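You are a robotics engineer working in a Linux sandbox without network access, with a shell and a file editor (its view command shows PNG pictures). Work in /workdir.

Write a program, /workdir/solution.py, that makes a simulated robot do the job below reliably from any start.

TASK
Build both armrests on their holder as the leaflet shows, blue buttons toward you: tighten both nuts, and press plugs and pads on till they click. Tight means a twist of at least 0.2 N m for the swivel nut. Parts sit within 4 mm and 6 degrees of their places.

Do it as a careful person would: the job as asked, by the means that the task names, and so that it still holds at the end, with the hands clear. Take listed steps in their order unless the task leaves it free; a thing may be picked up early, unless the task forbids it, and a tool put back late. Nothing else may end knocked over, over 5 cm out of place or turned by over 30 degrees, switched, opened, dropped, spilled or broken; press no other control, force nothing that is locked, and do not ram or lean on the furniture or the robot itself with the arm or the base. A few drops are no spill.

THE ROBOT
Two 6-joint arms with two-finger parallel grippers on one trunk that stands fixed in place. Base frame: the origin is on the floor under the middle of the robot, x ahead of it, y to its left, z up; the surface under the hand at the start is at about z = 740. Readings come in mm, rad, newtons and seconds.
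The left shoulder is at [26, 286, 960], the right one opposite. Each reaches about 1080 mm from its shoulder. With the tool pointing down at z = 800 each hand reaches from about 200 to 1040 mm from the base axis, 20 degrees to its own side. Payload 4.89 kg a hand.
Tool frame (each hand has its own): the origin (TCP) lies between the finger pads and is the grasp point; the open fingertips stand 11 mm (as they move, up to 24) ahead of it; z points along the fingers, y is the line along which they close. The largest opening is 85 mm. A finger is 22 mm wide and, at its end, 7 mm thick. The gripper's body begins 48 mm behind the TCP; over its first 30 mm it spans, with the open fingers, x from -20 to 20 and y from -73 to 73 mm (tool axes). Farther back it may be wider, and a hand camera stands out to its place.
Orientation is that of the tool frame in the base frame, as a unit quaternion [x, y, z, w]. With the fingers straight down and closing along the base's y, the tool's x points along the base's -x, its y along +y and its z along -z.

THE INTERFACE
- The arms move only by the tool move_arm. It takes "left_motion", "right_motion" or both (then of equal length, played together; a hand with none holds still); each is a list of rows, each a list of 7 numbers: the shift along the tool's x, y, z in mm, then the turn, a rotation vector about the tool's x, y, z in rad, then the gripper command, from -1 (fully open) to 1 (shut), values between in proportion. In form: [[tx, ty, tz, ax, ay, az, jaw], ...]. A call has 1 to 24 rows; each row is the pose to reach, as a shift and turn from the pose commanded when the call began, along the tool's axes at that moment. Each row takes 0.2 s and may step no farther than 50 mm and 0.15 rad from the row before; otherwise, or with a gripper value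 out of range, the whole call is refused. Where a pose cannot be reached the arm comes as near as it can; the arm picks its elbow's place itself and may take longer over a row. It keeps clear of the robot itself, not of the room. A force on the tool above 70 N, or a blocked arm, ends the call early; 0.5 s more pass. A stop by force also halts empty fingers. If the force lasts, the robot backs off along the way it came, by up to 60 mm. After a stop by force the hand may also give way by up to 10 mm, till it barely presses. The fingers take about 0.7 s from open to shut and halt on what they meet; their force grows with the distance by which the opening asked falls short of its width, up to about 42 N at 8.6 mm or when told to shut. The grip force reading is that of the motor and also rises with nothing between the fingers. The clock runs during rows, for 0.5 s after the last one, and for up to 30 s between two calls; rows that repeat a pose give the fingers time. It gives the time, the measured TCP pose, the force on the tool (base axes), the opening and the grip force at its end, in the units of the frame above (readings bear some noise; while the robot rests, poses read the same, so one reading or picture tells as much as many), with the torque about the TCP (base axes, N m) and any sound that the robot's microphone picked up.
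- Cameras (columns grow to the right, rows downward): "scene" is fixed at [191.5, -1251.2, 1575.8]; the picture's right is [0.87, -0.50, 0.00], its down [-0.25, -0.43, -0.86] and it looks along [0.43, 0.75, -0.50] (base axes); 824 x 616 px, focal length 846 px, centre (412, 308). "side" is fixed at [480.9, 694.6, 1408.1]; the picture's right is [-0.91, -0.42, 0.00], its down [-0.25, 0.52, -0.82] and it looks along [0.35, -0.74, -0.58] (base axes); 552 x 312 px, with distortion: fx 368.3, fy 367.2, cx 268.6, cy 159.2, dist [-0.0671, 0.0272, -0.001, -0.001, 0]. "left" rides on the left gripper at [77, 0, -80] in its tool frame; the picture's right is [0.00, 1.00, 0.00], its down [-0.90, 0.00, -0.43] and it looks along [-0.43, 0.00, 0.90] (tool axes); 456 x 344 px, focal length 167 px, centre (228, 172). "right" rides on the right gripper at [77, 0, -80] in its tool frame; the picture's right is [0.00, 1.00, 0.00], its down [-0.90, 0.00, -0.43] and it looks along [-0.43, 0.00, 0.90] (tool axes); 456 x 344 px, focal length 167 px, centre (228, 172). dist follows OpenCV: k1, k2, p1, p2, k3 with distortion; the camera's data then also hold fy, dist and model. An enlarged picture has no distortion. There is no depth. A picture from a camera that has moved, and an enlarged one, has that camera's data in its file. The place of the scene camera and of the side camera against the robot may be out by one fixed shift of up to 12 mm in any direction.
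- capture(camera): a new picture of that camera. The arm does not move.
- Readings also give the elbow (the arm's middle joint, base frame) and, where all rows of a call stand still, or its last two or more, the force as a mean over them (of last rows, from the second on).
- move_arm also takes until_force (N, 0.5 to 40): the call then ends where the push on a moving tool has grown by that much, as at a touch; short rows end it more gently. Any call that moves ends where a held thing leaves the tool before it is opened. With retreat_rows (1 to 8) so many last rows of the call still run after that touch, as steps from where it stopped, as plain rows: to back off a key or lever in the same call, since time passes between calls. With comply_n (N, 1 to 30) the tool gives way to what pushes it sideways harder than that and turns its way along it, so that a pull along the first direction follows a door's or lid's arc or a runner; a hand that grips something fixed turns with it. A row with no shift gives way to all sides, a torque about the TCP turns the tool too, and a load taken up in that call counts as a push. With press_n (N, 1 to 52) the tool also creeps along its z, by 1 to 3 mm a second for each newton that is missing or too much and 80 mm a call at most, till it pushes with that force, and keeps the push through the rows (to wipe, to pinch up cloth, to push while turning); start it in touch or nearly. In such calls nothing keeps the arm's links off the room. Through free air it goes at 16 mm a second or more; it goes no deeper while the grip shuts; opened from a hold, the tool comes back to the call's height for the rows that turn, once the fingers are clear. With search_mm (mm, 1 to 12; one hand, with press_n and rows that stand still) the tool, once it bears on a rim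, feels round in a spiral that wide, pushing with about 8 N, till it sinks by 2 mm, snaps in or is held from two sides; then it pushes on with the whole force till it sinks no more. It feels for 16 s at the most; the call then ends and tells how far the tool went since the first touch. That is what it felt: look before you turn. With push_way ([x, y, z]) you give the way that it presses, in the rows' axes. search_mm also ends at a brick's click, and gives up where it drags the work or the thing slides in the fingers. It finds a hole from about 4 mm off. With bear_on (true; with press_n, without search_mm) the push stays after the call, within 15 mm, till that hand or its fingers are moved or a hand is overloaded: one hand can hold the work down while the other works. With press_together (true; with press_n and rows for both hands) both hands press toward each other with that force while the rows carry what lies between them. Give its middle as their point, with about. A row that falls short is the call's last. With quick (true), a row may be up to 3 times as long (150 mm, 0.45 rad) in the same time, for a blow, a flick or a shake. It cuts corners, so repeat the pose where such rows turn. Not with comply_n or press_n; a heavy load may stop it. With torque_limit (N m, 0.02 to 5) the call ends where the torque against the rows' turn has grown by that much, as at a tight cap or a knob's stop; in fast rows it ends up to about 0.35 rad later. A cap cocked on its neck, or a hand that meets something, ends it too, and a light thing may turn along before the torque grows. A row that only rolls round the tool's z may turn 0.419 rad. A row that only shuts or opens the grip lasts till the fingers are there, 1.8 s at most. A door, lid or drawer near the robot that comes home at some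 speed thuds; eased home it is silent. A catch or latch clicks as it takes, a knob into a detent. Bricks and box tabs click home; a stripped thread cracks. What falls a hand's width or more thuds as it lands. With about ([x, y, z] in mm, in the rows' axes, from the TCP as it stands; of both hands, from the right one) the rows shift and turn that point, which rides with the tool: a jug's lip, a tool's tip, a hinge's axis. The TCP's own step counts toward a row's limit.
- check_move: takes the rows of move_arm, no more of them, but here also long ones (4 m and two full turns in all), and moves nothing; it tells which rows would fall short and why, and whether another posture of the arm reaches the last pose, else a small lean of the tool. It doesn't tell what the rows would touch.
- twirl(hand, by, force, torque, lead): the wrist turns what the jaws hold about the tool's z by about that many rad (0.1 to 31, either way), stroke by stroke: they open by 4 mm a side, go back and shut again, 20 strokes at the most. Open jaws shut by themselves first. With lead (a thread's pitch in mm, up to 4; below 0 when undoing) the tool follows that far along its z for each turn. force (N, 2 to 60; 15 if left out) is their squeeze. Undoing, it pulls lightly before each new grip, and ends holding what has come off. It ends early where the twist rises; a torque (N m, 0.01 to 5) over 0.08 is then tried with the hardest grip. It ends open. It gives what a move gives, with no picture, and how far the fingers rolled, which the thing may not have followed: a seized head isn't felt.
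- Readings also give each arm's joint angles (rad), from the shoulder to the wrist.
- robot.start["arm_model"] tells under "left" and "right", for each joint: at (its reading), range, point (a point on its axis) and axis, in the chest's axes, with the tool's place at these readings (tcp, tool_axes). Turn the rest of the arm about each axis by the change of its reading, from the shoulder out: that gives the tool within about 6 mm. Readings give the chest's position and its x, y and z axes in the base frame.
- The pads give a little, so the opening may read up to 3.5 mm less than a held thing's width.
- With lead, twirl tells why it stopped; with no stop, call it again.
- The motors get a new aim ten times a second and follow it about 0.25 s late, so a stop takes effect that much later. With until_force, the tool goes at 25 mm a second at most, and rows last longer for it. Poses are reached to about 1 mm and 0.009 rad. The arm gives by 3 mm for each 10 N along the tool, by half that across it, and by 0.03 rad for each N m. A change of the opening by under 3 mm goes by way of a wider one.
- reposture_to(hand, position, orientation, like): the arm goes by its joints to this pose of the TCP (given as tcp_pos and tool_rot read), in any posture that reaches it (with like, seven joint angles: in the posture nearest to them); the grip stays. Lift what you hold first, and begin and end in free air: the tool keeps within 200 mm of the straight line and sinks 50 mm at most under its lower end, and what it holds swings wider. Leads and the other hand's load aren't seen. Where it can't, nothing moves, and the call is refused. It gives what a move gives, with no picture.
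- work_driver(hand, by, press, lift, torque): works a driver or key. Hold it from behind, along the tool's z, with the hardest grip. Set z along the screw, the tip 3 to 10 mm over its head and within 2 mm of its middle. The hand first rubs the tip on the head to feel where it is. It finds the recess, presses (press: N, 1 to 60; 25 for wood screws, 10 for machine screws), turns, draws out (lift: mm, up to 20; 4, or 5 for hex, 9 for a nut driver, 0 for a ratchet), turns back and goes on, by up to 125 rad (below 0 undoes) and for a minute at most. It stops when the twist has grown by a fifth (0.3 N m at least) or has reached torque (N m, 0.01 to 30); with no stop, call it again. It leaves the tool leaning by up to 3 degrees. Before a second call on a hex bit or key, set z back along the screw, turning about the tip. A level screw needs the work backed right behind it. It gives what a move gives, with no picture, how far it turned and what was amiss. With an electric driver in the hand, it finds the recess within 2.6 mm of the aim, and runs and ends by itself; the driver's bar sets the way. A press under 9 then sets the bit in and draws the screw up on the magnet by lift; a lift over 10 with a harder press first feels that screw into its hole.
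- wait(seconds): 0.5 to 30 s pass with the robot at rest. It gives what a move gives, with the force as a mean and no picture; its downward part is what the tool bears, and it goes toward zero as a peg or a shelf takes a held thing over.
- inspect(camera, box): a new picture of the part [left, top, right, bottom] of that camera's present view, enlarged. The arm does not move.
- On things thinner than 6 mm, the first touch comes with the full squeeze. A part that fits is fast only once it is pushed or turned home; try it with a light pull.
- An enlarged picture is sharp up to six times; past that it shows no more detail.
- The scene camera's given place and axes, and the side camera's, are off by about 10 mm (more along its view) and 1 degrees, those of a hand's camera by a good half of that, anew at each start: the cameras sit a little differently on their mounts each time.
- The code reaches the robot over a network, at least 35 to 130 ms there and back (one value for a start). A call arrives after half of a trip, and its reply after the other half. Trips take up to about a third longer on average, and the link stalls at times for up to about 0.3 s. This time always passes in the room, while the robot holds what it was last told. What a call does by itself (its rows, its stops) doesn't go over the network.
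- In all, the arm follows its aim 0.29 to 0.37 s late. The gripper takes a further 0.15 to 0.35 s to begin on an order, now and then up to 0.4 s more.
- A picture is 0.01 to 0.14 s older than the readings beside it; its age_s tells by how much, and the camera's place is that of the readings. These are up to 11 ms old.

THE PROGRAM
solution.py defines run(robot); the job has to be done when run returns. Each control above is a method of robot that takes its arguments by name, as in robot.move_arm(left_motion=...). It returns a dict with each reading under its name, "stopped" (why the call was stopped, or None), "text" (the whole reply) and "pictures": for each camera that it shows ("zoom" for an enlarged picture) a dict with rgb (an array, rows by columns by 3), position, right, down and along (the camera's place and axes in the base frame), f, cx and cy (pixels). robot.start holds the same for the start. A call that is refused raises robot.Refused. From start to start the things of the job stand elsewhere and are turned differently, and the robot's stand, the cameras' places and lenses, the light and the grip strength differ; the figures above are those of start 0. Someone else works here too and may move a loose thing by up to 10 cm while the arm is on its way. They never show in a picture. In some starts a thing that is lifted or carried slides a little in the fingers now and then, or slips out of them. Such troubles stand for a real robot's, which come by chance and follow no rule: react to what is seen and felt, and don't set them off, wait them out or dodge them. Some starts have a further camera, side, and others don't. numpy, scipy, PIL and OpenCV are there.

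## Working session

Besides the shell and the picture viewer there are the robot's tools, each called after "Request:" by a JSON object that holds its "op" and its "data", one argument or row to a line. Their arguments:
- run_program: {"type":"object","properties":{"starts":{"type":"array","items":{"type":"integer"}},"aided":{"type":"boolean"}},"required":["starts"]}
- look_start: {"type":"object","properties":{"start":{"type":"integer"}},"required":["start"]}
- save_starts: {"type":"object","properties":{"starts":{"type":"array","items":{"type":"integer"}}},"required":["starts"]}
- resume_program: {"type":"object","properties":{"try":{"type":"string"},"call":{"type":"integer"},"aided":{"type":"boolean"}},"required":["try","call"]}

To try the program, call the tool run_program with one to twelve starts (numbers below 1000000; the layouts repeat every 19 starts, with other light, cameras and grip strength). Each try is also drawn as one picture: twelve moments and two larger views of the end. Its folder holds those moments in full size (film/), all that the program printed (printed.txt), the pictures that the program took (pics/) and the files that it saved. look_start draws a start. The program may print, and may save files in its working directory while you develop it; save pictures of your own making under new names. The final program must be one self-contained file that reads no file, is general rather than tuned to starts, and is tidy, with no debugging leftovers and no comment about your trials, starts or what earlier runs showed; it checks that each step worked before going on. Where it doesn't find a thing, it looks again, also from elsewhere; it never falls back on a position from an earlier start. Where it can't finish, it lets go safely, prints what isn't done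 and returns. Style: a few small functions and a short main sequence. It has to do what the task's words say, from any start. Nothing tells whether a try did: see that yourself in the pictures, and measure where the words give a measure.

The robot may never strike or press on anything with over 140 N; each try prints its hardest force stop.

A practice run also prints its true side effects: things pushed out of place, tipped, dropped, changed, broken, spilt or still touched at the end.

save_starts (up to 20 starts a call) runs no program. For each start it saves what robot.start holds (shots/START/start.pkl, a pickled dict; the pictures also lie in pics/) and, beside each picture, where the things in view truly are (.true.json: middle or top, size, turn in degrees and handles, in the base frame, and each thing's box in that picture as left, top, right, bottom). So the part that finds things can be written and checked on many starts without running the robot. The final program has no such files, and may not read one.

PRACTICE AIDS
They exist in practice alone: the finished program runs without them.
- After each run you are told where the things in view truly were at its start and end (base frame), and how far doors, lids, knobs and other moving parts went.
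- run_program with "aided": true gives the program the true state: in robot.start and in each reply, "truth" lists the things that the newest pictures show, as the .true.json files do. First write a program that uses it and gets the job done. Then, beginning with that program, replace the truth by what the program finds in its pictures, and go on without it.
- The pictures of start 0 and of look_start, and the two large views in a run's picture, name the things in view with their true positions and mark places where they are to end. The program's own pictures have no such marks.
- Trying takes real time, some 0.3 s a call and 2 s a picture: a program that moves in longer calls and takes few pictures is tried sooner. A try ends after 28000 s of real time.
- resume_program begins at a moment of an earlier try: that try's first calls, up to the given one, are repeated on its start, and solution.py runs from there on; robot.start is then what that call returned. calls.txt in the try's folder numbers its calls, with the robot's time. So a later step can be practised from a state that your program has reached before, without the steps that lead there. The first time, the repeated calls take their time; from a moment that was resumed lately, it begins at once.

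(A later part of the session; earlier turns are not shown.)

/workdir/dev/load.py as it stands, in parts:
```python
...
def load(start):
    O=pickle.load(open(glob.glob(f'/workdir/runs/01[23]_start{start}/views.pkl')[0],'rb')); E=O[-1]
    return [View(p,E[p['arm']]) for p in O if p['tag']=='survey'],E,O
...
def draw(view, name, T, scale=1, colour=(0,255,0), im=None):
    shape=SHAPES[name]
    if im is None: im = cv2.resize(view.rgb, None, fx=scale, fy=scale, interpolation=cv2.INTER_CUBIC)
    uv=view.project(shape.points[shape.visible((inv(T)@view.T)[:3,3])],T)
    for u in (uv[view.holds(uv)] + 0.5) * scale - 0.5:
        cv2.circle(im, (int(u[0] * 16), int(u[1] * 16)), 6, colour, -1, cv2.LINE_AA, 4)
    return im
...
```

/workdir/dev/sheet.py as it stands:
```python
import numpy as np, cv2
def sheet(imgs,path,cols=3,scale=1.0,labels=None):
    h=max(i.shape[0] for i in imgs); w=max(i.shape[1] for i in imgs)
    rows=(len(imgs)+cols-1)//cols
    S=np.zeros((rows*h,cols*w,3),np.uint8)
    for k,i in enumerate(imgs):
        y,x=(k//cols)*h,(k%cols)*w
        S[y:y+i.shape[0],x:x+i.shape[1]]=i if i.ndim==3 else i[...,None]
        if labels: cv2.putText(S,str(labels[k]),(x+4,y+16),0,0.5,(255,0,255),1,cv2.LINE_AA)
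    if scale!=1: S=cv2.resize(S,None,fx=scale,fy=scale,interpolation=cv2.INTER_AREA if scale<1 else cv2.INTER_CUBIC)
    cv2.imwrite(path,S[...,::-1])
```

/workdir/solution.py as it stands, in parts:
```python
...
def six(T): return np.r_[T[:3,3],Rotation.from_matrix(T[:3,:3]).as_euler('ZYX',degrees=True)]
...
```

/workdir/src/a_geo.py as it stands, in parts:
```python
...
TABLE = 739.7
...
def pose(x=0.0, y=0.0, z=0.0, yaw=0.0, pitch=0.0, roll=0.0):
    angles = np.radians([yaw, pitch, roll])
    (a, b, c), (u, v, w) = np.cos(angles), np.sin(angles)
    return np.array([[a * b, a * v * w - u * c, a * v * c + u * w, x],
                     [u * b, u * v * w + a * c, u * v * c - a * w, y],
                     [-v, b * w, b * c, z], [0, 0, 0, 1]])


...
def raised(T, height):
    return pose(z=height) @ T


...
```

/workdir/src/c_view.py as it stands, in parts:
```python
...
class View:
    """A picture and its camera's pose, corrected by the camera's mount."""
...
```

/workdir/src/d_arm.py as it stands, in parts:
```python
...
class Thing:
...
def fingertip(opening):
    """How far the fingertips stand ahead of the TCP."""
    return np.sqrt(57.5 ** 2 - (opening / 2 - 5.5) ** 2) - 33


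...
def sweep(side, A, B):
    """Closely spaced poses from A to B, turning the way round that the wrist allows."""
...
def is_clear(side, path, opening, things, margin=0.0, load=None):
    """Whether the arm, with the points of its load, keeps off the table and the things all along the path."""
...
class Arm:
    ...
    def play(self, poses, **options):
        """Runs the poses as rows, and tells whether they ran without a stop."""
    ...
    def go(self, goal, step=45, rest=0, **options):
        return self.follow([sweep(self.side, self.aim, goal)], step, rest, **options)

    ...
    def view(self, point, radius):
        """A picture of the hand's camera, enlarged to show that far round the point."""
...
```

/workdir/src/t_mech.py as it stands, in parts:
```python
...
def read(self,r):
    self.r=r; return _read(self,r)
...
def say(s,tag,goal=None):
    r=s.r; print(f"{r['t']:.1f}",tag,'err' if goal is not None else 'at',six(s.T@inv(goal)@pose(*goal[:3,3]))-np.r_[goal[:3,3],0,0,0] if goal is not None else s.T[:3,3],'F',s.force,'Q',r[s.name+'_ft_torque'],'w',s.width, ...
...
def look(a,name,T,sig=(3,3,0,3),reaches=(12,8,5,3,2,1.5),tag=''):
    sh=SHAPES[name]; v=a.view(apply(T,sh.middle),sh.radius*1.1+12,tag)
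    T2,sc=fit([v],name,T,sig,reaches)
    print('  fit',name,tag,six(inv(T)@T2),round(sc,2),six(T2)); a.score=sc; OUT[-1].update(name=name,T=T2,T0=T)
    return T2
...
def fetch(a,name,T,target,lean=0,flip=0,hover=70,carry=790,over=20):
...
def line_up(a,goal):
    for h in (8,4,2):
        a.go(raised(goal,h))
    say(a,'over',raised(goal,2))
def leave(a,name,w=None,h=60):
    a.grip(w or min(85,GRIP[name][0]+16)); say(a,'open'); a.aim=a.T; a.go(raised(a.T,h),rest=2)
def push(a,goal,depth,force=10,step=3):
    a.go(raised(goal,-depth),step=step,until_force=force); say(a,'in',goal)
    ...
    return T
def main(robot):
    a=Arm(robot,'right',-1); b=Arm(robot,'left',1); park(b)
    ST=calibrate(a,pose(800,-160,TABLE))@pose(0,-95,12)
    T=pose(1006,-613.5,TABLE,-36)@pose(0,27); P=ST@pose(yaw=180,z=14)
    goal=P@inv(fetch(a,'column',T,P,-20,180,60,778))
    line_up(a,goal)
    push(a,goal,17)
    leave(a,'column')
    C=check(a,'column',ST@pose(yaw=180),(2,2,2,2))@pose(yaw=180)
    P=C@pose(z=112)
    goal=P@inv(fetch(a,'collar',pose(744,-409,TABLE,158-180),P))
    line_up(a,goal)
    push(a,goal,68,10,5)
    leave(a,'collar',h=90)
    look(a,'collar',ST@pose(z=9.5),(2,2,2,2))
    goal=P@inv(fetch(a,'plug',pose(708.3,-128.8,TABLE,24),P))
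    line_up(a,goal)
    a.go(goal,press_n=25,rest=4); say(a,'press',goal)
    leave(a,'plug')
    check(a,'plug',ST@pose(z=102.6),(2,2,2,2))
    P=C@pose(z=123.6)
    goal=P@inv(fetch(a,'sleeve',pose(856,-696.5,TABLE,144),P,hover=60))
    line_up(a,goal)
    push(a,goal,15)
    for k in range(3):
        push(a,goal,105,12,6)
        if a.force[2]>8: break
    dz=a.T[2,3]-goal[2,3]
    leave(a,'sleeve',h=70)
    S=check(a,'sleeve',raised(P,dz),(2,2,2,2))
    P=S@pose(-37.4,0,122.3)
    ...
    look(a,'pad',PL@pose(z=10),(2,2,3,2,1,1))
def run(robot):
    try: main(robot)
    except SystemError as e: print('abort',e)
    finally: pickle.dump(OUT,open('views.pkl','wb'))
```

```bash
cd /workdir; sed -e 's/stopped in row \([0-9]*\) (right hand): the force on the tool changed.*as far along as/STOP\1/' runs/014_start19/printed.txt | cut -c1-190 | grep -v '^right_\|^chest\|^left_' | head -95
```

```text
cal [ 4.4  2.4  3.8  0.2 -0.5  0.2 -0.1  0.  -0.5  0.1] 0.53 [ 799.9 -160.   739.2]
  fit column  [-1.1 -0.   0.   0.6  0.   0. ] 0.52 [1021.  -591.1  739.7  -35.4    0.     0. ]
31.9 grip err [-0.3  0.4 -0.9 -0.4 -0.   0.2] F [-1.1  0.  -1.3] Q [0.01, -0.03, 0.0] w 20.1 22.5  
38.8 carried at [ 808.8 -254.8  886.5] F [ 0.4 -0.6 -3.4] Q [-0.04, -0.01, -0.02] w 20.1 22.9  
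  fit column held [-0.3  0.8  0.3  0.2 -0.2  0. ] 0.44 [ 799.7 -255.2  787.4 -179.9   -0.5   -0. ]
41.8 over err [ 0.4 -0.5  0.1 -0.1 -0.3  0.2] F [ 0.1 -0.9 -2.9] Q [-0.06, -0.07, 0.01] w 20.1 22.5  
44.6 in err [  0.7  -0.8 -12.8  -0.    0.1   0. ] F [ 0.3 -0.6 -2.1] Q [-0.03, 0.0, 0.03] w 20.1 22.7 STOP9 t 
45.9 open at [ 808.1 -254.8  851.7] F [-0.1  0.2  0.3] Q [-0.01, -0.01, -0.01] w 35.6 0.0  
  fit column seated [-0.   0.2  0.5  0.3  0.   0. ] 0.46 [ 800.1 -255.2  751.7 -179.6    0.     0. ]
  fit collar  [1.1 0.1 0.  0.3 0.  0. ] 0.34 [ 745.1 -409.3  739.7  -21.7    0.     0. ]
55.9 grip err [ 0.1 -0.6  0.7  0.   0.1  0. ] F [ 0.2 -0.6  0.5] Q [-0.01, -0.02, 0.02] w 34.2 22.6  
59.8 carried at [ 799.9 -254.5  908.9] F [ 0.  -0.5 -0.1] Q [-0.03, 0.0, 0.03] w 34.2 22.5  
  fit collar held [-0.  -0.6 -0.9 -0.4 -0.1  0.2] 0.43 [ 799.8 -254.7  881.1    0.5   -0.5   -0. ]
63.0 over err [-0.6  0.4  0.   0.1  0.2 -0.3] F [-0.2 -0.2  0.8] Q [-0.01, 0.0, 0.03] w 34.2 22.8  
67.5 in err [ -0.2   0.3 -68.8   0.1  -0.1   0.3] F [-0.3 -0.1 -0.3] Q [0.01, -0.03, -0.01] w 34.2 23.2  
68.8 open at [ 800.3 -254.7  822.9] F [ 0.8  0.  -0.4] Q [0.01, -0.01, 0.01] w 50.2 0.1  
  fit collar  [ 0.5  0.5 -3.8  1.4  0.   0. ] 0.26 [ 800.5 -254.5  756.9    1.5    0.     0. ]
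  fit plug  [ 0.3  0.3  0.  -0.2  0.   0. ] 0.38 [ 708.4 -128.5  739.7   23.8    0.     0. ]
79.8 grip err [ 0.7 -0.4 -0.3  0.1  0.  -0.4] F [-0.5  0.3 -0.1] Q [0.01, -0.04, 0.02] w 22.9 22.7  
83.9 carried at [ 799.6 -256.8  919. ] F [ 0.3 -0.4  0.4] Q [-0.01, 0.02, 0.02] w 22.9 22.6  
  fit plug held [ 0.7 -0.7 -1.1  0.2  0.3  0.1] 0.44 [ 799.9 -257.   883.6    0.4    0.4   -0.1]
86.9 over err [-0.1 -0.6 -0.5 -0.1 -0.1  0.1] F [ 0.  -0.3  0.2] Q [-0.05, 0.03, 0.01] w 22.9 23.1  
88.6 press err [  0.2  -0.1 -10.2  -0.1  -0.2   0.1] F [-4.9 -1.7 21.3] Q [0.01, 0.16, -0.01] w 22.9 22.3  ['heard: snap']
90.8 open at [ 800.  -255.1  889. ] F [0.2 0.2 0.3] Q [0.0, -0.03, -0.01] w 39.1 0.1  
  fit plug seated [ 0.7 -0.2 -0.3  0.4  0.   0. ] 0.34 [ 800.8 -255.2  853.5    0.5    0.     0. ]
  fit sleeve  [ 0.3 -0.4  0.  -0.3  0.   0. ] 0.56 [ 856.  -696.   739.7  143.7    0.     0. ]
104.5 grip err [-0.   1.1 -3.5  0.1  0.2 -0.2] F [-0.4  0.2  0.2] Q [0.01, 0.03, -0.01] w 45.7 22.8  
112.2 carried at [ 801.1 -256.8 1015. ] F [-0.7 -0.3 -1.3] Q [-0.03, 0.02, -0.02] w 45.7 22.4  
  fit sleeve held [ 0.6  0.6  0.1 -0.3  0.2  0.8] 0.49 [ 801.2 -255.5  898.9   -0.3    0.2    0.7]
115.2 over err [ 0.5  0.  -0.2 -0.1  0.3  0.1] F [ 0.4  0.3 -1.7] Q [-0.01, 0.0, 0.0] w 45.7 22.3  
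117.3 in err [  0.   -0.4 -14.4  -0.1   0.2   0.1] F [ 0.  -0.3 -2.2] Q [0.0, -0.03, -0.03] w 45.7 23.2  
122.0 in err [  0.8  -0.3 -97.5  -0.2  -0.1   0. ] F [-0.5 -0.1  0.2] Q [0.05, 0.09, -0.02] w 45.7 22.8 STOP17  
123.6 in err [  0.7  -0.2 -97.5   0.2  -0.2   0. ] F [0.3 0.6 1. ] Q [0.06, 0.01, -0.04] w 45.7 22.7 STOP3 t 
125.2 in err [  0.3  -0.3 -97.5   0.2  -0.1   0.1] F [0.6 0.4 1.6] Q [0.03, 0.02, -0.02] w 45.7 22.9 STOP3 t 
126.6 open at [ 800.  -255.3  893.9] F [-0.2 -0.1  0.2] Q [0.02, 0.03, -0.02] w 62.4 0.1  
  fit sleeve seated [ 1.2 -0.6 -1.5  0.4  0.   0. ] 0.56 [ 801.2 -255.8  776.3    0.9    0.     0. ]
  fit latch  [ 0.1 -0.2  0.   0.3  0.   0. ] 0.33 [ 929.1 -498.2  739.7   20.3    0.     0. ]
137.6 grip err [-0.  -0.3  0.9 -0.2 -0.2 -0.2] F [ 0.6 -1.1  0.2] Q [0.03, 0.02, 0.02] w 16.0 22.9  
143.8 carried at [ 763.1 -257.2  954.9] F [ 0.  -0.8  0. ] Q [0.0, 0.01, 0.01] w 16.0 22.5  
  fit latch held [ 3.2 -0.6 -4.2  0.3 -0.6  0.2] 0.39 [ 766.3 -257.4  913.3    1.3   -0.4    0.3]
146.8 over err [ 0.2 -0.7 -0.6 -0.1 -0.1 -0. ] F [-0.5 -0.8  0.2] Q [-0.02, 0.0, 0.02] w 16.0 22.6  
149.6 in err [  1.5   0.4 -13.1  -0.1  -0.1   0.1] F [ 0.1 -0.4  0.2] Q [-0.03, -0.04, -0.01] w 16.0 22.9 STOP9 t 
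150.9 open at [ 761.6 -255.2  927. ] F [-0.3  0.3  0.1] Q [0.0, -0.02, 0.04] w 31.9 0.1  
  fit latch  [-1.8  0.8  3.4 -0.5  0.   0. ] 0.39 [ 762.  -255.5  891.     0.4    0.     0. ]
  fit disc  [0.7 0.4 0.  0.  0.  0. ] 0.48 [ 839.7 -463.6  739.7    0.     0.     0. ]
161.7 grip err [ 0.3 -0.5 -0.4  0.1  0.1  0.1] F [ 0.1 -0.9  0.1] Q [0.0, 0.0, -0.02] w 39.6 22.8  
167.6 carried at [ 799.7 -254.4  982.1] F [ 0.7  0.3 -0.5] Q [0.04, 0.01, 0.01] w 39.6 22.9  
  fit disc held [ 1.1 -0.9 -0.8 -0.  -0.4 -0.1] 0.53 [ 800.1 -254.6  957.1    0.1   -0.5   -0.2]
170.5 over err [-0.4 -0.  -0.7 -0.2 -0.   0. ] F [ 0.5 -0.2 -0.1] Q [-0.03, -0.02, -0.01] w 39.6 22.7  
174.7 in err [  0.1  -0.7 -37.9  -0.2  -0.2   0. ] F [-0.4  0.7  7.3] Q [-0.05, 0.09, -0.02] w 39.6 23.0  
176.4 open at [ 801.1 -256.3  925.5] F [-0.1 -0.1  0.8] Q [-0.01, -0.02, -0.03] w 56.1 0.2  
  fit disc seated [-0.6 -0.5  3.2  0.   0.   0. ] 0.55 [ 800.6 -256.3  901.8    0.9    0.     0. ]
  fit plate  [ 0.4  0.2  0.  -0.4  0.   0. ] 0.37 [ 895.3 -369.7  739.7   12.6    0.     0. ]
186.7 grip err [ 0.6 -0.5 -1.2  0.2  0.1 -0. ] F [-0.8 -0.1  2.1] Q [-0.05, 0.04, -0.01] w 48.1 22.6  
191.4 carried at [ 801.3 -254.4  982.1] F [ 0.3  1.4 -0.4] Q [-0.01, 0.01, -0.01] w 48.1 22.4  
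  fit plate held [ 0.4 -0.5 -1.1 -0.1  0.3  0.2] 0.56 [ 801.  -254.3  960.1    0.6    0.4    0.4]
194.5 over err [ 0.2 -0.  -0.8  0.2 -0.1  0. ] F [-1.4  0.1 -0.4] Q [0.03, -0.03, 0.0] w 48.1 22.7  
198.7 in err [ -0.1   0.4 -28.9   0.2  -0.1   0. ] F [ 0.1 -0.2  0. ] Q [0.0, 0.06, -0.02] w 48.1 23.2 STOP17  
200.3 open at [ 801.3 -255.4  931.4] F [-0.1  0.  -0.3] Q [0.01, -0.01, -0.02] w 64.5 0.0  
  fit plate seated [-0.3  0.2  2.5  0.5  0.   0. ] 0.56 [ 800.9 -255.6  909.     1.3    0.     0. ]
  fit spacer  [0.9 0.6 0.  0.  0.  0. ] 0.37 [ 682.9 -309.4  739.7    0.     0.     0. ]
210.6 grip err [ 0.9  0.1 -0.2  0.  -0.1 -0.3] F [-0.3  0.5 -0.1] Q [0.0, -0.01, 0.03] w 22.1 23.0  
215.2 carried at [ 800.8 -256.9  984. ] F [-0.2  0.8 -1. ] Q [0.0, 0.0, 0.02] w 22.1 23.1  
  fit spacer held [ 0.6 -0.2 -0.7 -0.   0.6 -0.1] 0.5 [ 800.4 -257.   957.9    0.5    0.7    0.5]
218.2 over err [ 0.1 -0.5 -0.1  0.2  0.   0. ] F [-0.4 -0.3 -0.1] Q [0.0, -0.04, 0.02] w 22.1 23.3  
221.7 in err [ -0.2  -0.6 -19.3   0.2   0.    0. ] F [0.  0.1 0.8] Q [-0.01, 0.01, -0.03] w 22.1 22.8 STOP13  
223.0 open at [ 801.1 -256.1  945.2] F [ 0.5 -0.5  0.1] Q [-0.01, -0.03, 0.02] w 38.1 0.0  
  fit spacer  [-0.6 -0.8  2.6  0.   0.   0. ] 0.34 [ 800.7 -256.6  918.8    0.9    0.     0. ]
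  fit nut  [-0.  -0.1  0.   0.   0.   0. ] 0.35 [ 761.8 -333.5  739.7    0.     0.     0. ]
235.7 grip err [-0.8 -6.   2.1 -0.2  0.6 -2.5] F [0.5 0.1 0.2] Q [0.01, 0.01, 0.01] w 24.8 22.8  ['stops so far: 2, the hardest at 94 N']
239.8 carried at [ 802.  -252.1  984.9] F [ 0.4 -0.2 -0.7] Q [0.0, -0.02, -0.01] w 24.8 22.7  ['stops so far: 2, the hardest at 94 N']
  fit nut held [-2.5  0.4  3.  -0.   0.5 -0.5] 0.12 [ 800.5 -244.8  957.5    0.9   -0.3    1.1]
242.8 over err [ 0.4  0.9  2.6 -0.1 -0.  -0.5] F [-0.6  1.7  6.8] Q [0.08, 0.05, 0.0] w 24.8 22.7  ['stops so far: 2, the hardest at 94 N']
244.5 in err [ 0.7  0.5  3.9  0.1 -0.3 -0.4] F [ 0.2 -0.5  0.7] Q [0.04, 0.0, 0.01] w 24.8 23.1 STOP5 t ['stops so far: 2, the hardest at 94 N']
266.0 twirl err [-0.5  0.4  0.8 29.7  1.4  0.2] F [-0.9 -0.3 -0.7] Q [0.02, 0.0, -0.02] w 0.2 18.3 the grip shut on nothing ['heard: thud', 'stops so far: 2, the hardest at 94 N', 'fingers r
88]
heard: thud
stops so far: 2, the hardest at 94 N
fingers rolled: 2.618
strokes: 2
stopped: the grip shut on nothing ['stopped', 'text', 't', 'left_tcp_pos', 'left_tool_rot', 'left_ft_force', 'left_mean force', 'left_ft_torque', 'left_grip_width', 'left_finger_force', 'lef
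267.3 open at [ 802.4 -262.2  966.6] F [ 0.4  1.1 -0.3] Q [-0.04, 0.02, 0.01] w 41.9 0.0  ['stops so far: 2, the hardest at 94 N']
  fit nut  [ 2.7  2.7 -9.3  0.   0.   0. ] 0.14 [ 803.9 -253.1  915.     0.9    0.     0. ]
  fit pad  [ 1.5 -0.3  0.  -0.3  0.   0. ] 0.31 [ 911.8 -179.5  739.7  -67.8    0.     0. ]
280.2 grip err [ 0.2  0.2 -0.1 -0.2  0.2 -0. ] F [-0.7 -0.5 -1.3] Q [-0.12, 0.0, -0.01] w 58.2 23.2  ['stops so far: 2, the hardest at 94 N']
286.3 carried at [ 800.2 -255.8  976.7] F [ 0.2  0.3 -2. ] Q [0.02, -0.02, -0.01] w 58.2 22.6  ['stops so far: 2, the hardest at 94 N']
  fit pad held [-0.5  0.2  3.2  0.3  0.6  0.1] 0.37 [ 800.  -255.9  956.3    1.7    0.3    0.3]
289.3 over err [ 0.1  0.2  4.8 -0.1  0.2  0.2] F [ 0.3 -1.1 11. ] Q [0.04, 0.3, 0.0] w 58.2 23.0  ['stops so far: 2, the hardest at 94 N']
291.2 in err [ 0.9 -1.2  4.6 -0.1 -0.5 -0.1] F [ 0.4 -1.   1.2] Q [0.01, -0.05, 0.01] w 58.2 22.7 STOP7 t ['stops so far: 2, the hardest at 94 N']
293.0 press err [ 1.9 -0.9  0.6  0.3 -1.3 -0.1] F [ 0.4 -1.6 21.9] Q [-0.01, -0.23, -0.03] w 58.2 23.1  ['stops so far: 2, the hardest at 94 N']
295.7 open at [ 803.2 -256.5  949.6] F [-0.7  0.4  0. ] Q [0.01, 0.04, -0.01] w 73.6 0.0  ['stops so far: 2, the hardest at 94 N']
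  fit pad  [ 1.2 -2.  14.3 -0.2  7.7 -0.8] 0.43 [ 802.2 -257.6  933.3    1.2    7.7   -0.8]
```

View /workdir/runs/014_start19/film.png

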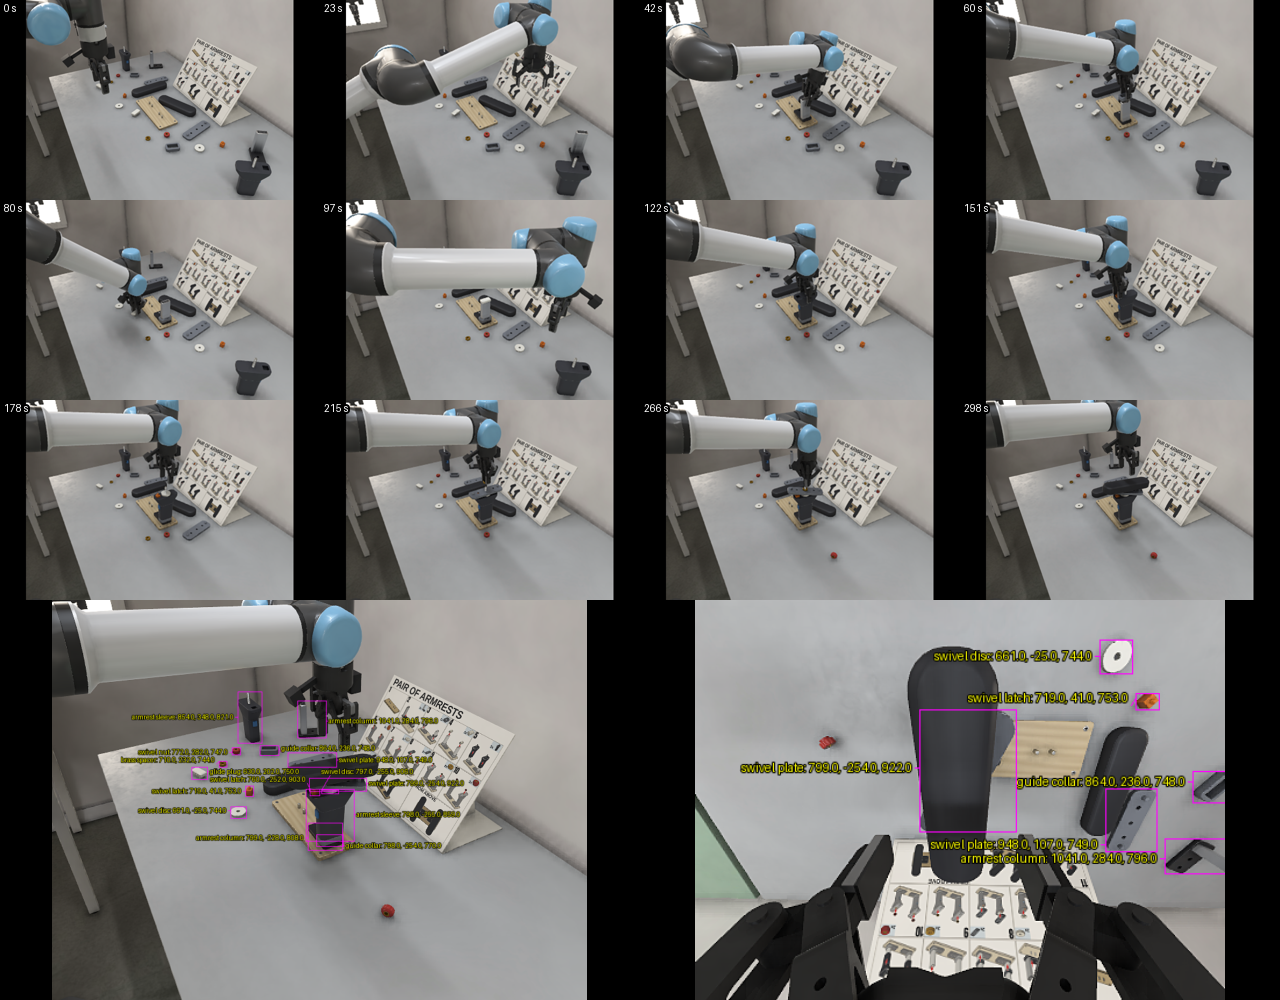

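```bash
cd /workdir; export OMP_NUM_THREADS=1 OPENBLAS_NUM_THREADS=1; cut -c1-110 runs/014_start19/calls.txt | sed -n '68,140p'; cat > dev/held.py <<'EOF'
exec(open('/workdir/dev/load.py').read())
O=pickle.load(open(sys.argv[1]+'/views.pkl','rb'))
ims=[];lab=[]
for p in O:
    if p['tag']==sys.argv[2] and 'name' in p:
        v=View(p,p['mount']); ims.append(draw(v,p['name'],p['T0' if len(sys.argv)>3 else 'T'])); lab.append(p['name'])
sheet(ims,'/workdir/pics/a.png',3,1,lab)
EOF
python dev/held.py runs/014_start19 held 0
```

```text
68 123.6 s move_arm
69 125.2 s move_arm
70 126.6 s move_arm
71 128.1 s move_arm
72 128.2 s inspect
73 132.7 s move_arm
74 132.8 s inspect
75 134.8 s move_arm
76 136.0 s move_arm
77 137.6 s move_arm
78 142.3 s move_arm
79 143.8 s move_arm
80 143.9 s inspect
81 144.9 s move_arm
82 145.9 s move_arm
83 146.8 s move_arm
84 149.6 s move_arm
85 150.9 s move_arm
86 152.4 s move_arm
87 152.6 s inspect
88 156.8 s move_arm
89 156.9 s inspect
90 158.3 s move_arm
91 159.5 s move_arm
92 161.7 s move_arm
93 166.4 s move_arm
94 167.6 s move_arm
95 167.7 s inspect
96 168.7 s move_arm
97 169.6 s move_arm
98 170.5 s move_arm
99 174.7 s move_arm
100 176.4 s move_arm
101 177.9 s move_arm
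102 178.0 s inspect
103 181.9 s move_arm
104 182.0 s inspect
105 183.4 s move_arm
106 184.6 s move_arm
107 186.7 s move_arm
108 191.4 s move_arm
109 191.6 s inspect
110 192.6 s move_arm
111 193.5 s move_arm
112 194.5 s move_arm
113 198.7 s move_arm
114 200.3 s move_arm
115 201.8 s move_arm
116 201.9 s inspect
117 205.2 s move_arm
118 205.3 s inspect
119 207.3 s move_arm
120 208.5 s move_arm
121 210.6 s move_arm
122 215.2 s move_arm
123 215.3 s inspect
124 216.3 s move_arm
125 217.2 s move_arm
126 218.2 s move_arm
127 221.7 s move_arm
128 223.0 s move_arm
129 224.6 s move_arm
130 224.7 s inspect
131 227.7 s move_arm
132 227.8 s inspect
133 229.2 s move_arm
134 234.1 s move_arm
135 235.7 s move_arm
136 239.8 s move_arm
137 239.9 s inspect
138 240.9 s move_arm
139 241.8 s move_arm
140 242.8 s move_arm
```

View /workdir/pics/a.png

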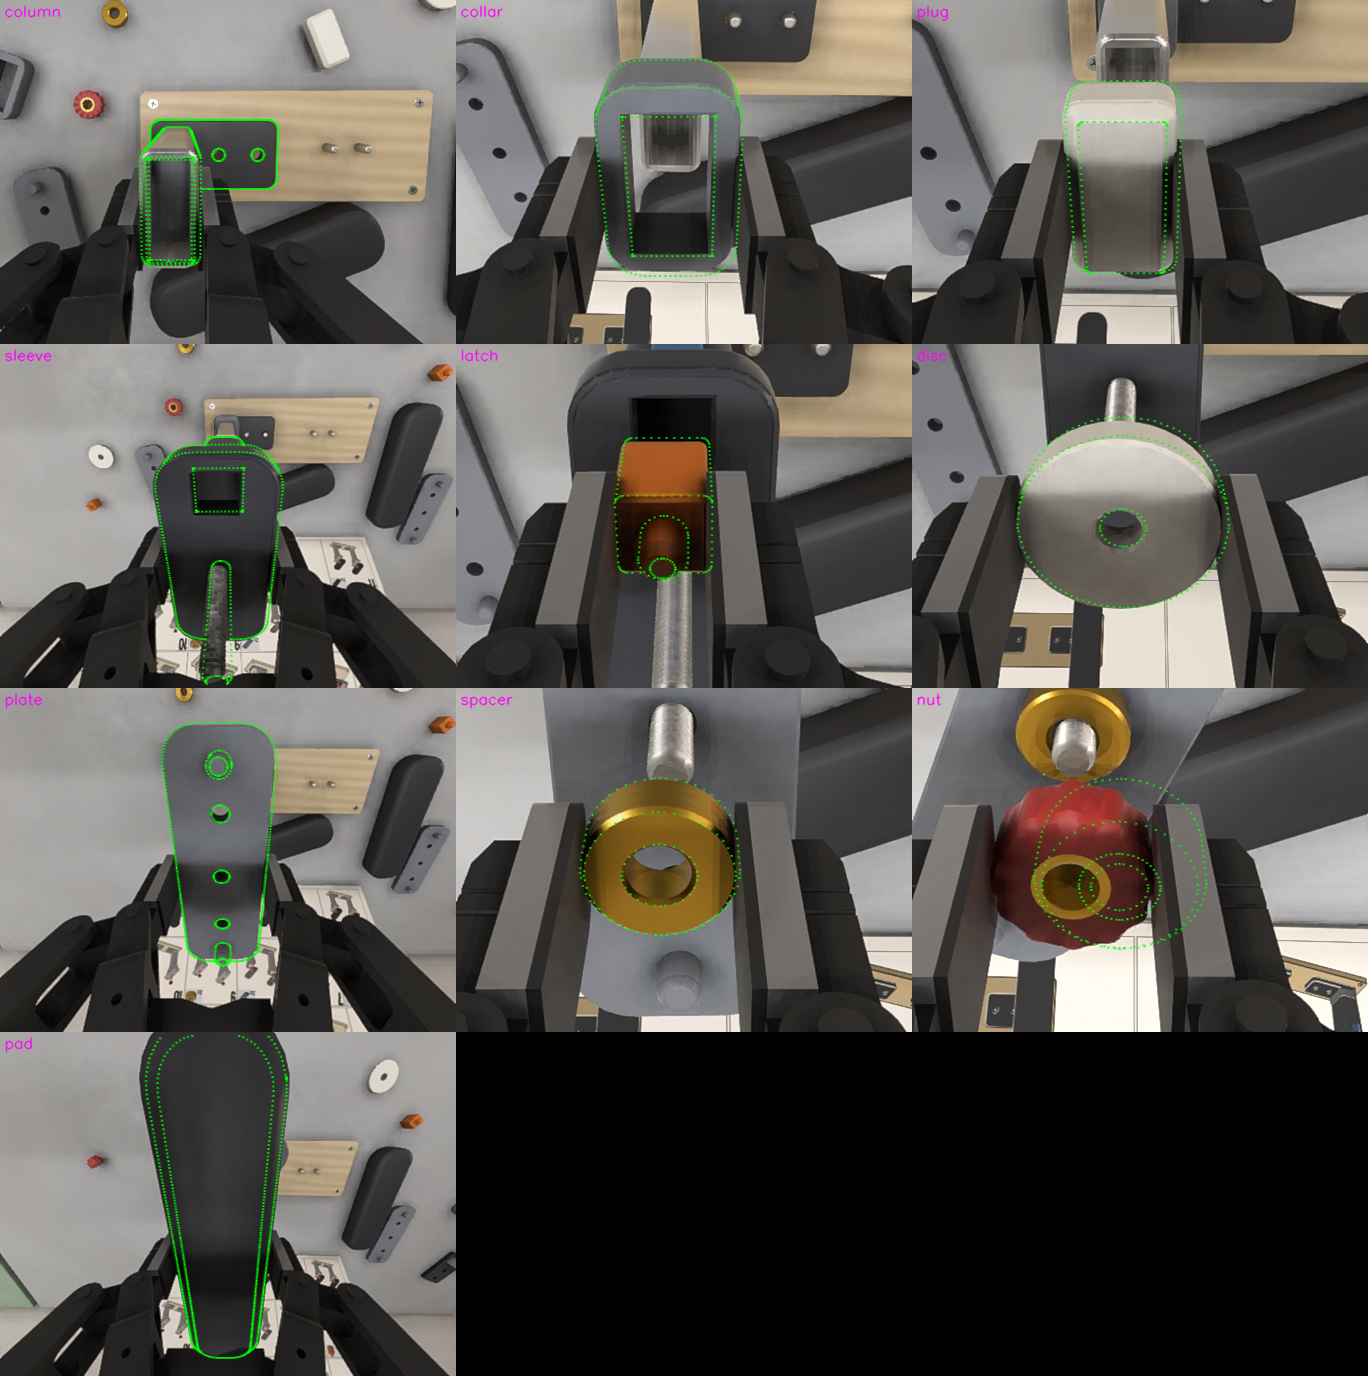

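```bash
cd /workdir; export OMP_NUM_THREADS=1 OPENBLAS_NUM_THREADS=1; python - <<'EOF'
import pickle,numpy as np
O=pickle.load(open('/workdir/runs/014_start19/views.pkl','rb'))
m=O[-1]['mount']
s=open('/workdir/src/t_mech.py').read()
i=s.index('def main(robot)'); j=s.index('def run(robot)')
new=f'''
def main(robot):
    a=Arm(robot,'right',-1); a.mount=np.array({m.round(6).tolist()})
    S=pose(800.7,-255.8,778,1); PL=S@pose(z=132)
    P=S@pose(z=162,yaw=90)
    goal=P@inv(fetch(a,'nut',pose(761.8,-333.4,TABLE,90),P))
    goal=pose(2,-1.5)@goal
    line_up(a,goal)
    push(a,goal,16,5,2)
    a.play([a.aim]*3,press_n=10,search_mm=4); say(a,'search',goal)
    for k in range(4):
        a.read(robot.twirl(hand='right',by=31,torque=0.35,lead=1.25)); a.aim=a.T; say(a,'twirl',goal); print(a.r['text'][-200:])
        if a.r['stopped'] or 'twist' in a.r['text']: break
    leave(a,'nut',h=70)
    look(a,'nut',S@pose(z=150),(2,2,3,0))
    P=PL@pose(z=19)
    goal=P@inv(fetch(a,'pad',pose(911.5,-178,TABLE,112.5-180),P,over=35))
    a.go(raised(goal,12))
    push(a,goal,22,10,2)
    a.play([a.aim]*5,press_n=30); say(a,'press',goal)
    leave(a,'pad',h=90)
    look(a,'pad',PL@pose(z=10),(2,2,3,2,1,1))
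'''
open('/workdir/src/t_m2.py','w').write(s[:i]+new+s[j:])
EOF
cat src/a_geo.py src/b_parts.py src/c_view.py src/d_arm.py src/t_m2.py > solution.py; python -c "import solution"
```

```text
(no output)
```

Request:
{"op": "resume_program", "data": {
  "try": "014_start19",
  "call": 130,
  "aided": true
}}

```text
start 19: the program ran to its end; ended at 313 s after 32 calls; force stops 1, the hardest at 81 N; side effects: none; picture: runs/015_start19/film.png
truly, at the start (base frame, mm): armrest column middle [1041.0, 284.0, 796.0], turned 158.0 degrees; guide collar middle [864.0, 236.0, 748.0], turned 62.0 degrees; armrest sleeve middle [854.0, 348.0, 821.0], turned 2.0 degrees; swivel latch middle [719.0, 41.0, 753.0], turned 51.0 degrees; swivel disc middle [661.0, -25.0, 744.0], turned 126.0 degrees; swivel plate middle [948.0, 107.0, 749.0], turned -91.0 degrees; brass spacer middle [710.0, 232.0, 744.0], turned -167.0 degrees; armrest column middle [1006.0, -613.0, 796.0], turned 54.0 degrees; guide collar middle [745.0, -409.0, 748.0], turned 68.0 degrees; armrest sleeve middle [856.0, -696.0, 821.0], turned 54.0 degrees; swivel latch middle [929.0, -498.0, 753.0], turned 110.0 degrees; swivel disc middle [839.0, -464.0, 744.0], turned -144.0 degrees; swivel plate middle [895.0, -370.0, 749.0], turned 103.0 degrees; brass spacer middle [682.0, -309.0, 744.0], turned 3.0 degrees; glide plug middle [630.0, 202.0, 750.0], turned -161.0 degrees; swivel nut middle [772.0, 282.0, 747.0], turned -164.0 degrees
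truly, at the end (base frame, mm): armrest column middle [1041.0, 284.0, 796.0], turned 158.0 degrees; guide collar middle [864.0, 236.0, 748.0], turned 62.0 degrees; armrest sleeve middle [854.0, 348.0, 821.0], turned 2.0 degrees; swivel latch middle [719.0, 41.0, 753.0], turned 51.0 degrees; swivel disc middle [661.0, -25.0, 744.0], turned 126.0 degrees; swivel plate middle [948.0, 107.0, 749.0], turned -91.0 degrees; brass spacer middle [710.0, 232.0, 744.0], turned -167.0 degrees; armrest column middle [800.0, -228.0, 808.0], turned -90.0 degrees; guide collar middle [800.0, -254.0, 770.0], turned 89.0 degrees; armrest sleeve middle [800.0, -255.0, 859.0], turned -90.0 degrees; swivel latch middle [764.0, -254.0, 903.0], turned 90.0 degrees; swivel disc middle [800.0, -255.0, 906.0], turned -138.0 degrees; swivel plate middle [800.0, -255.0, 919.0], turned 89.0 degrees; brass spacer middle [801.0, -255.0, 924.0], turned 6.0 degrees; glide plug middle [630.0, 202.0, 750.0], turned -161.0 degrees; swivel nut middle [772.0, 282.0, 747.0], turned -164.0 degrees
t nut held [ 0.7 -0.2 -0.6 -0.  -0.2  0.4] 0.43 [ 803.  -249.   956.7   91.1   -1.3    0.2]
241.0 over err [ 0.3  0.3 -1.   0.1 -0.  -0.2] F [ 0.1 -0.9 -1.2] Q [-0.03, 0.03, -0.01] w 25.2 23.4  ['stops so far: 1, the hardest at 81 N']
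242.8 in err [ 0.4  0.4 -1.   0.1 -0.  -0.2] F [-0.4  0.4 -0.7] Q [0.01, 0.02, 0.03] w 25.2 22.8 stopped in row 6 (right hand): the force on the tool changed by as much as was asked; the commanded pose now lies on the row's line, as far along as t ['stops so far: 1, the hardest at 81 N']
260.1 search err [ 0.1  1.1 -1.2 -0.4  0.2  0.2] F [-0.7  0.2  7.9] Q [0.0, 0.06, 0.01] w 25.2 22.8  ['the right tool went since the first touch: [-0.1, 0.8, -0.1]', 'stops so far: 1, the hardest at 81 N']
282.2 twirl err [  1.1   1.3  -5.  -60.4  -1.8   0.5] F [ 0.2  0.4 -0.6] Q [0.01, 0.0, 0.02] w 0.0 18.7 the grip shut on nothing ['heard: thud', 'stops so far: 1, the hardest at 81 N', 'fingers rolled: 4.189', 'strokes: 2']
n: [0.1, 0.1, 960.0]
chest axes: [[1.0, 0.0, 0.0], [0.0, 1.0, 0.0], [0.0, 0.0, 1.0]]
heard: thud
stops so far: 1, the hardest at 81 N
fingers rolled: 4.189
strokes: 2
stopped: the grip shut on nothing
283.8 open at [ 803.7 -259.7  964.3] F [-0.4  0.   0.1] Q [0.02, -0.02, 0.02] w 41.4 0.1  ['stops so far: 1, the hardest at 81 N']
  fit nut  [ 3.3  1.1 -9.1 -0.   0.   0. ] 0.12 [ 804.  -254.6  918.9    1.     0.     0. ]
  fit pad  [ 1.4 -0.2  0.  -0.3  0.   0. ] 0.31 [ 911.8 -179.3  739.7  -67.8    0.     0. ]
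296.3 grip err [ 0.9  1.1 -0.2 -0.   0.1 -0.1] F [ 0.1 -0.2  1. ] Q [-0.12, -0.09, 0.0] w 58.0 23.5  ['stops so far: 1, the hardest at 81 N']
302.5 carried at [ 800.6 -257.3  986.9] F [-0.4 -0.7 -1.8] Q [0.02, 0.0, 0.02] w 58.0 22.4  ['stops so far: 1, the hardest at 81 N']
  fit pad held [-0.4  1.3  3.2  0.1  0.5  0.2] 0.37 [ 801.1 -257.3  966.8    0.9    0.2    0.4]
306.8 in err [ 0.1  0.1 -0.8 -0.1  0.1  0.2] F [ 0.5 -0.7  0.7] Q [0.03, 0.06, 0.01] w 58.0 22.3 stopped in row 12 (right hand): the force on the tool changed by as much as was asked; the commanded pose now lies on the row's line, as far along as  ['stops so far: 1, the hardest at 81 N']
308.5 press err [ 1.1  0.1 -4.5  0.1 -0.8  0.1] F [ 0.4  0.1 20.9] Q [-0.02, -0.11, -0.02] w 58.0 22.6  ['stops so far: 1, the hardest at 81 N']
310.7 open at [ 801.  -255.6  944.6] F [-0.2  0.1  0.2] Q [-0.04, -0.01, -0.01] w 73.7 0.1  ['stops so far: 1, the hardest at 81 N']
  fit pad  [ 0.1 -0.5  7.6 -0.1  4.5 -1.1] 0.46 [ 800.8 -256.3  927.6    0.9    4.5   -1.1]
```

```bash
cd /workdir; export OMP_NUM_THREADS=1 OPENBLAS_NUM_THREADS=1; head -6 runs/015_start19/printed.txt | cut -c1-200; cat > dev/allv.py <<'EOF'
exec(open('/workdir/dev/load.py').read())
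O=pickle.load(open(sys.argv[1]+'/views.pkl','rb'))
ims=[];lab=[]
for p in O[int(sys.argv[2]):int(sys.argv[3])]:
    if 'rgb' in p:
        v=View(p,p['mount']); ims.append(draw(v,p['name'],p['T']) if 'name' in p else v.rgb); lab.append(str(p.get('name'))+' '+str(p['tag']))
sheet(ims,'/workdir/pics/a.png',3,1,lab)
EOF
python dev/allv.py runs/015_start19 0 9; head -40 runs/015_start19/calls.txt | tail -5; grep -n . runs/015_start19/calls.txt | tail -34 | tr '\n' ';'
```

```text
  fit nut  [0.3 0.3 0.  0.  0.  0. ] 0.33 [ 761.5 -333.1  739.7   90.     0.     0. ]
233.9 grip err [ 0.1 -3.1  0.1 -0.2  0.4 -1.7] F [ 0.7 -1.   1.1] Q [0.0, 0.01, 0.02] w 25.2 23.1  ['stops so far: 1, the hardest at 81 N']
238.0 carried at [ 803.  -253.4  986. ] F [ 0.2 -0.4 -0.7] Q [-0.01, 0.0, -0.01] w 25.2 22.8  ['stops so far: 1, the hardest at 81 N']
  fit nut held [ 0.7 -0.2 -0.6 -0.  -0.2  0.4] 0.43 [ 803.  -249.   956.7   91.1   -1.3    0.2]
241.0 over err [ 0.3  0.3 -1.   0.1 -0.  -0.2] F [ 0.1 -0.9 -1.2] Q [-0.03, 0.03, -0.01] w 25.2 23.4  ['stops so far: 1, the hardest at 81 N']
242.8 in err [ 0.4  0.4 -1.   0.1 -0.  -0.2] F [-0.4  0.4 -0.7] Q [0.01, 0.02, 0.03] w 25.2 22.8 stopped in row 6 (right hand): the force on the tool changed by as much as was asked; the commanded pos
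36 66.6 s move_arm
37 67.9 s move_arm
38 69.4 s move_arm
39 69.6 s inspect
40 73.6 s move_arm
129:129 221.7 s move_arm;130:130 221.8 s inspect;131:131 226.6 s move_arm;132:132 227.7 s move_arm;133:133 227.8 s inspect;134:134 229.2 s move_arm;135:135 232.3 s move_arm;136:136 233.9 s move_arm;137:137 238.0 s move_arm;138:138 238.1 s inspect;139:139 239.1 s move_arm;140:140 240.1 s move_arm;141:141 241.0 s move_arm;142:142 242.8 s move_arm;143:143 260.1 s move_arm;144:144 282.2 s twirl;145:145 283.8 s move_arm;146:146 285.3 s move_arm;147:147 285.4 s inspect;148:148 290.3 s move_arm;149:149 291.6 s move_arm;150:150 291.7 s inspect;151:151 293.1 s move_arm;152:152 294.3 s move_arm;153:153 296.3 s move_arm;154:154 301.0 s move_arm;155:155 302.5 s move_arm;156:156 302.7 s inspect;157:157 303.7 s move_arm;158:158 306.8 s move_arm;159:159 308.5 s move_arm;160:160 310.7 s move_arm;161:161 312.4 s move_arm;162:162 312.5 s inspect;
```

View /workdir/pics/a.png

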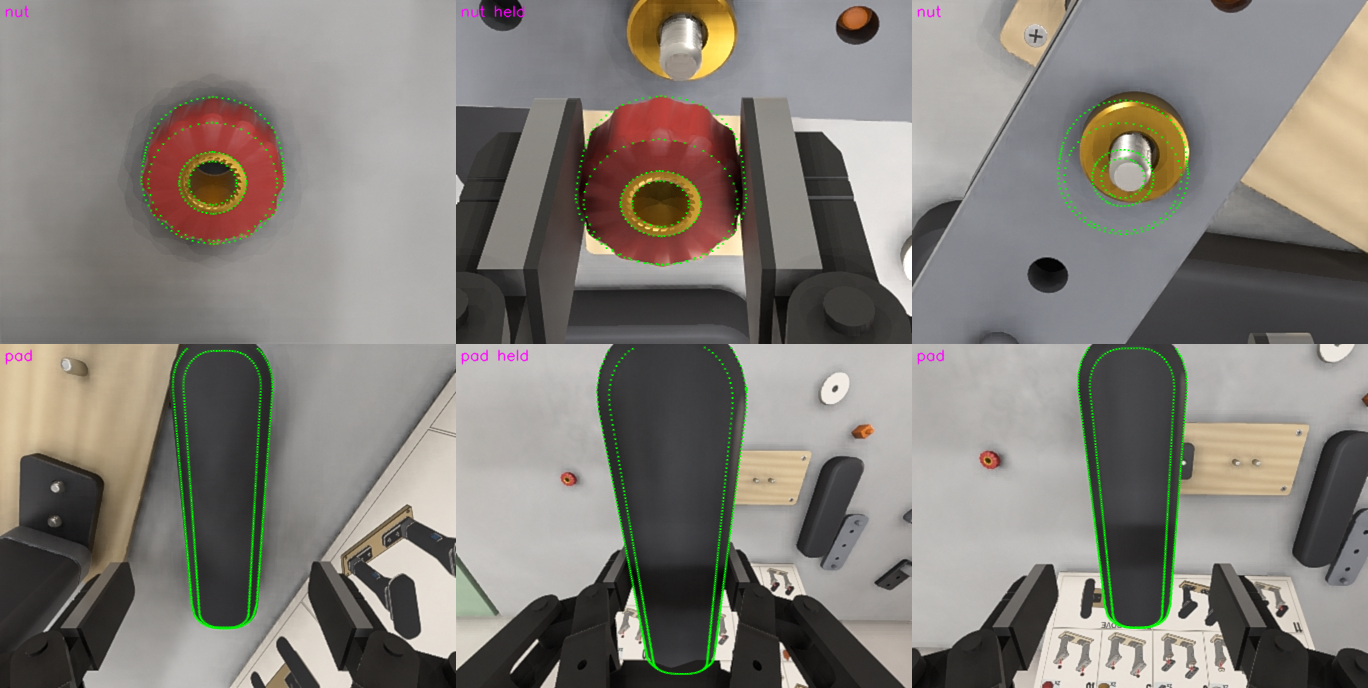

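```bash
cd /workdir; export OMP_NUM_THREADS=1 OPENBLAS_NUM_THREADS=1; cat > dev/q.py <<'EOF'
exec(open('/workdir/dev/load.py').read())
S=pose(800.7,-255.8,778,1); things=[Thing('sleeve',S),Thing('plate',S@pose(z=132)),Thing('holder',pose(800,-160,TABLE)),Thing('pad',pose(911.5,-178,TABLE,112.5))]
for lean in (0,5,10,-5,-10):
  out=[]
  for yaw in range(0,360,15):
    G=pose(761.8,-333.4,TABLE)@pose(z=4.5+11*abs(np.sin(np.radians(lean))),yaw=yaw)@pose(pitch=180-lean)@pose(z=-fingertip(25.8))
    path=sweep(-1,raised(G,250),G)
    ms=[m for m in range(-10,12) if is_clear(-1,raised(path,10) if m>0 else path,36,things,m)]
    out.append(max(ms) if ms else None)
  print(lean,out)
EOF
python dev/q.py
```

```text
0 [None, None, None, -4, -4, -8, -10, -9, -5, -7, None, None, None, None, None, None, None, None, None, None, None, -7, None, None]
5 [None, None, -9, 4, 5, 2, 1, 2, 4, -1, None, None, None, None, None, None, None, None, None, None, None, None, None, None]
10 [None, None, -2, 11, 11, 11, 11, 11, 11, 5, -7, None, None, None, None, None, None, None, None, None, None, None, None, None]
-5 [None, None, None, None, None, None, None, None, None, None, None, None, None, None, -9, None, None, None, None, None, None, -7, None, None]
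-10 [None, None, None, None, None, None, None, None, None, None, None, None, None, None, -3, None, None, None, None, None, None, -8, -7, None]
```

```bash
cd /workdir; export OMP_NUM_THREADS=1 OPENBLAS_NUM_THREADS=1; python - <<'EOF'
s=open('/workdir/src/t_m2.py').read()
s=s.replace('''    P=S@pose(z=162,yaw=90)
    goal=P@inv(fetch(a,'nut',pose(761.8,-333.4,TABLE,90),P))
    goal=pose(2,-1.5)@goal
    line_up(a,goal)
    push(a,goal,16,5,2)
    a.play([a.aim]*3,press_n=10,search_mm=4); say(a,'search',goal)
''','''    P=pose(700,-500,TABLE,90)
    goal=P@inv(fetch(a,'nut',pose(761.8,-333.4,TABLE,90),P,lean=11))
    push(a,goal,3,5,3); leave(a,'nut')
    P=S@pose(z=162)
    held=fetch(a,'nut',pose(700,-500,TABLE,0),P); print('held',six(held))
    goal=P@inv(held)
    line_up(a,goal)
    push(a,goal,16,5,2)
    a.play([a.aim]*3,press_n=6); say(a,'press',goal)
    for k in range(3):
        a.play([a.aim@pose(yaw=8*j) for j in range(1,7)],press_n=6); say(a,'turn',goal)
    a.view(P[:3,3],30)
''')
open('/workdir/src/t_m2.py','w').write(s)
EOF
cat src/a_geo.py src/b_parts.py src/c_view.py src/d_arm.py src/t_m2.py > solution.py; python -c "import solution"
```

```text
(no output)
```

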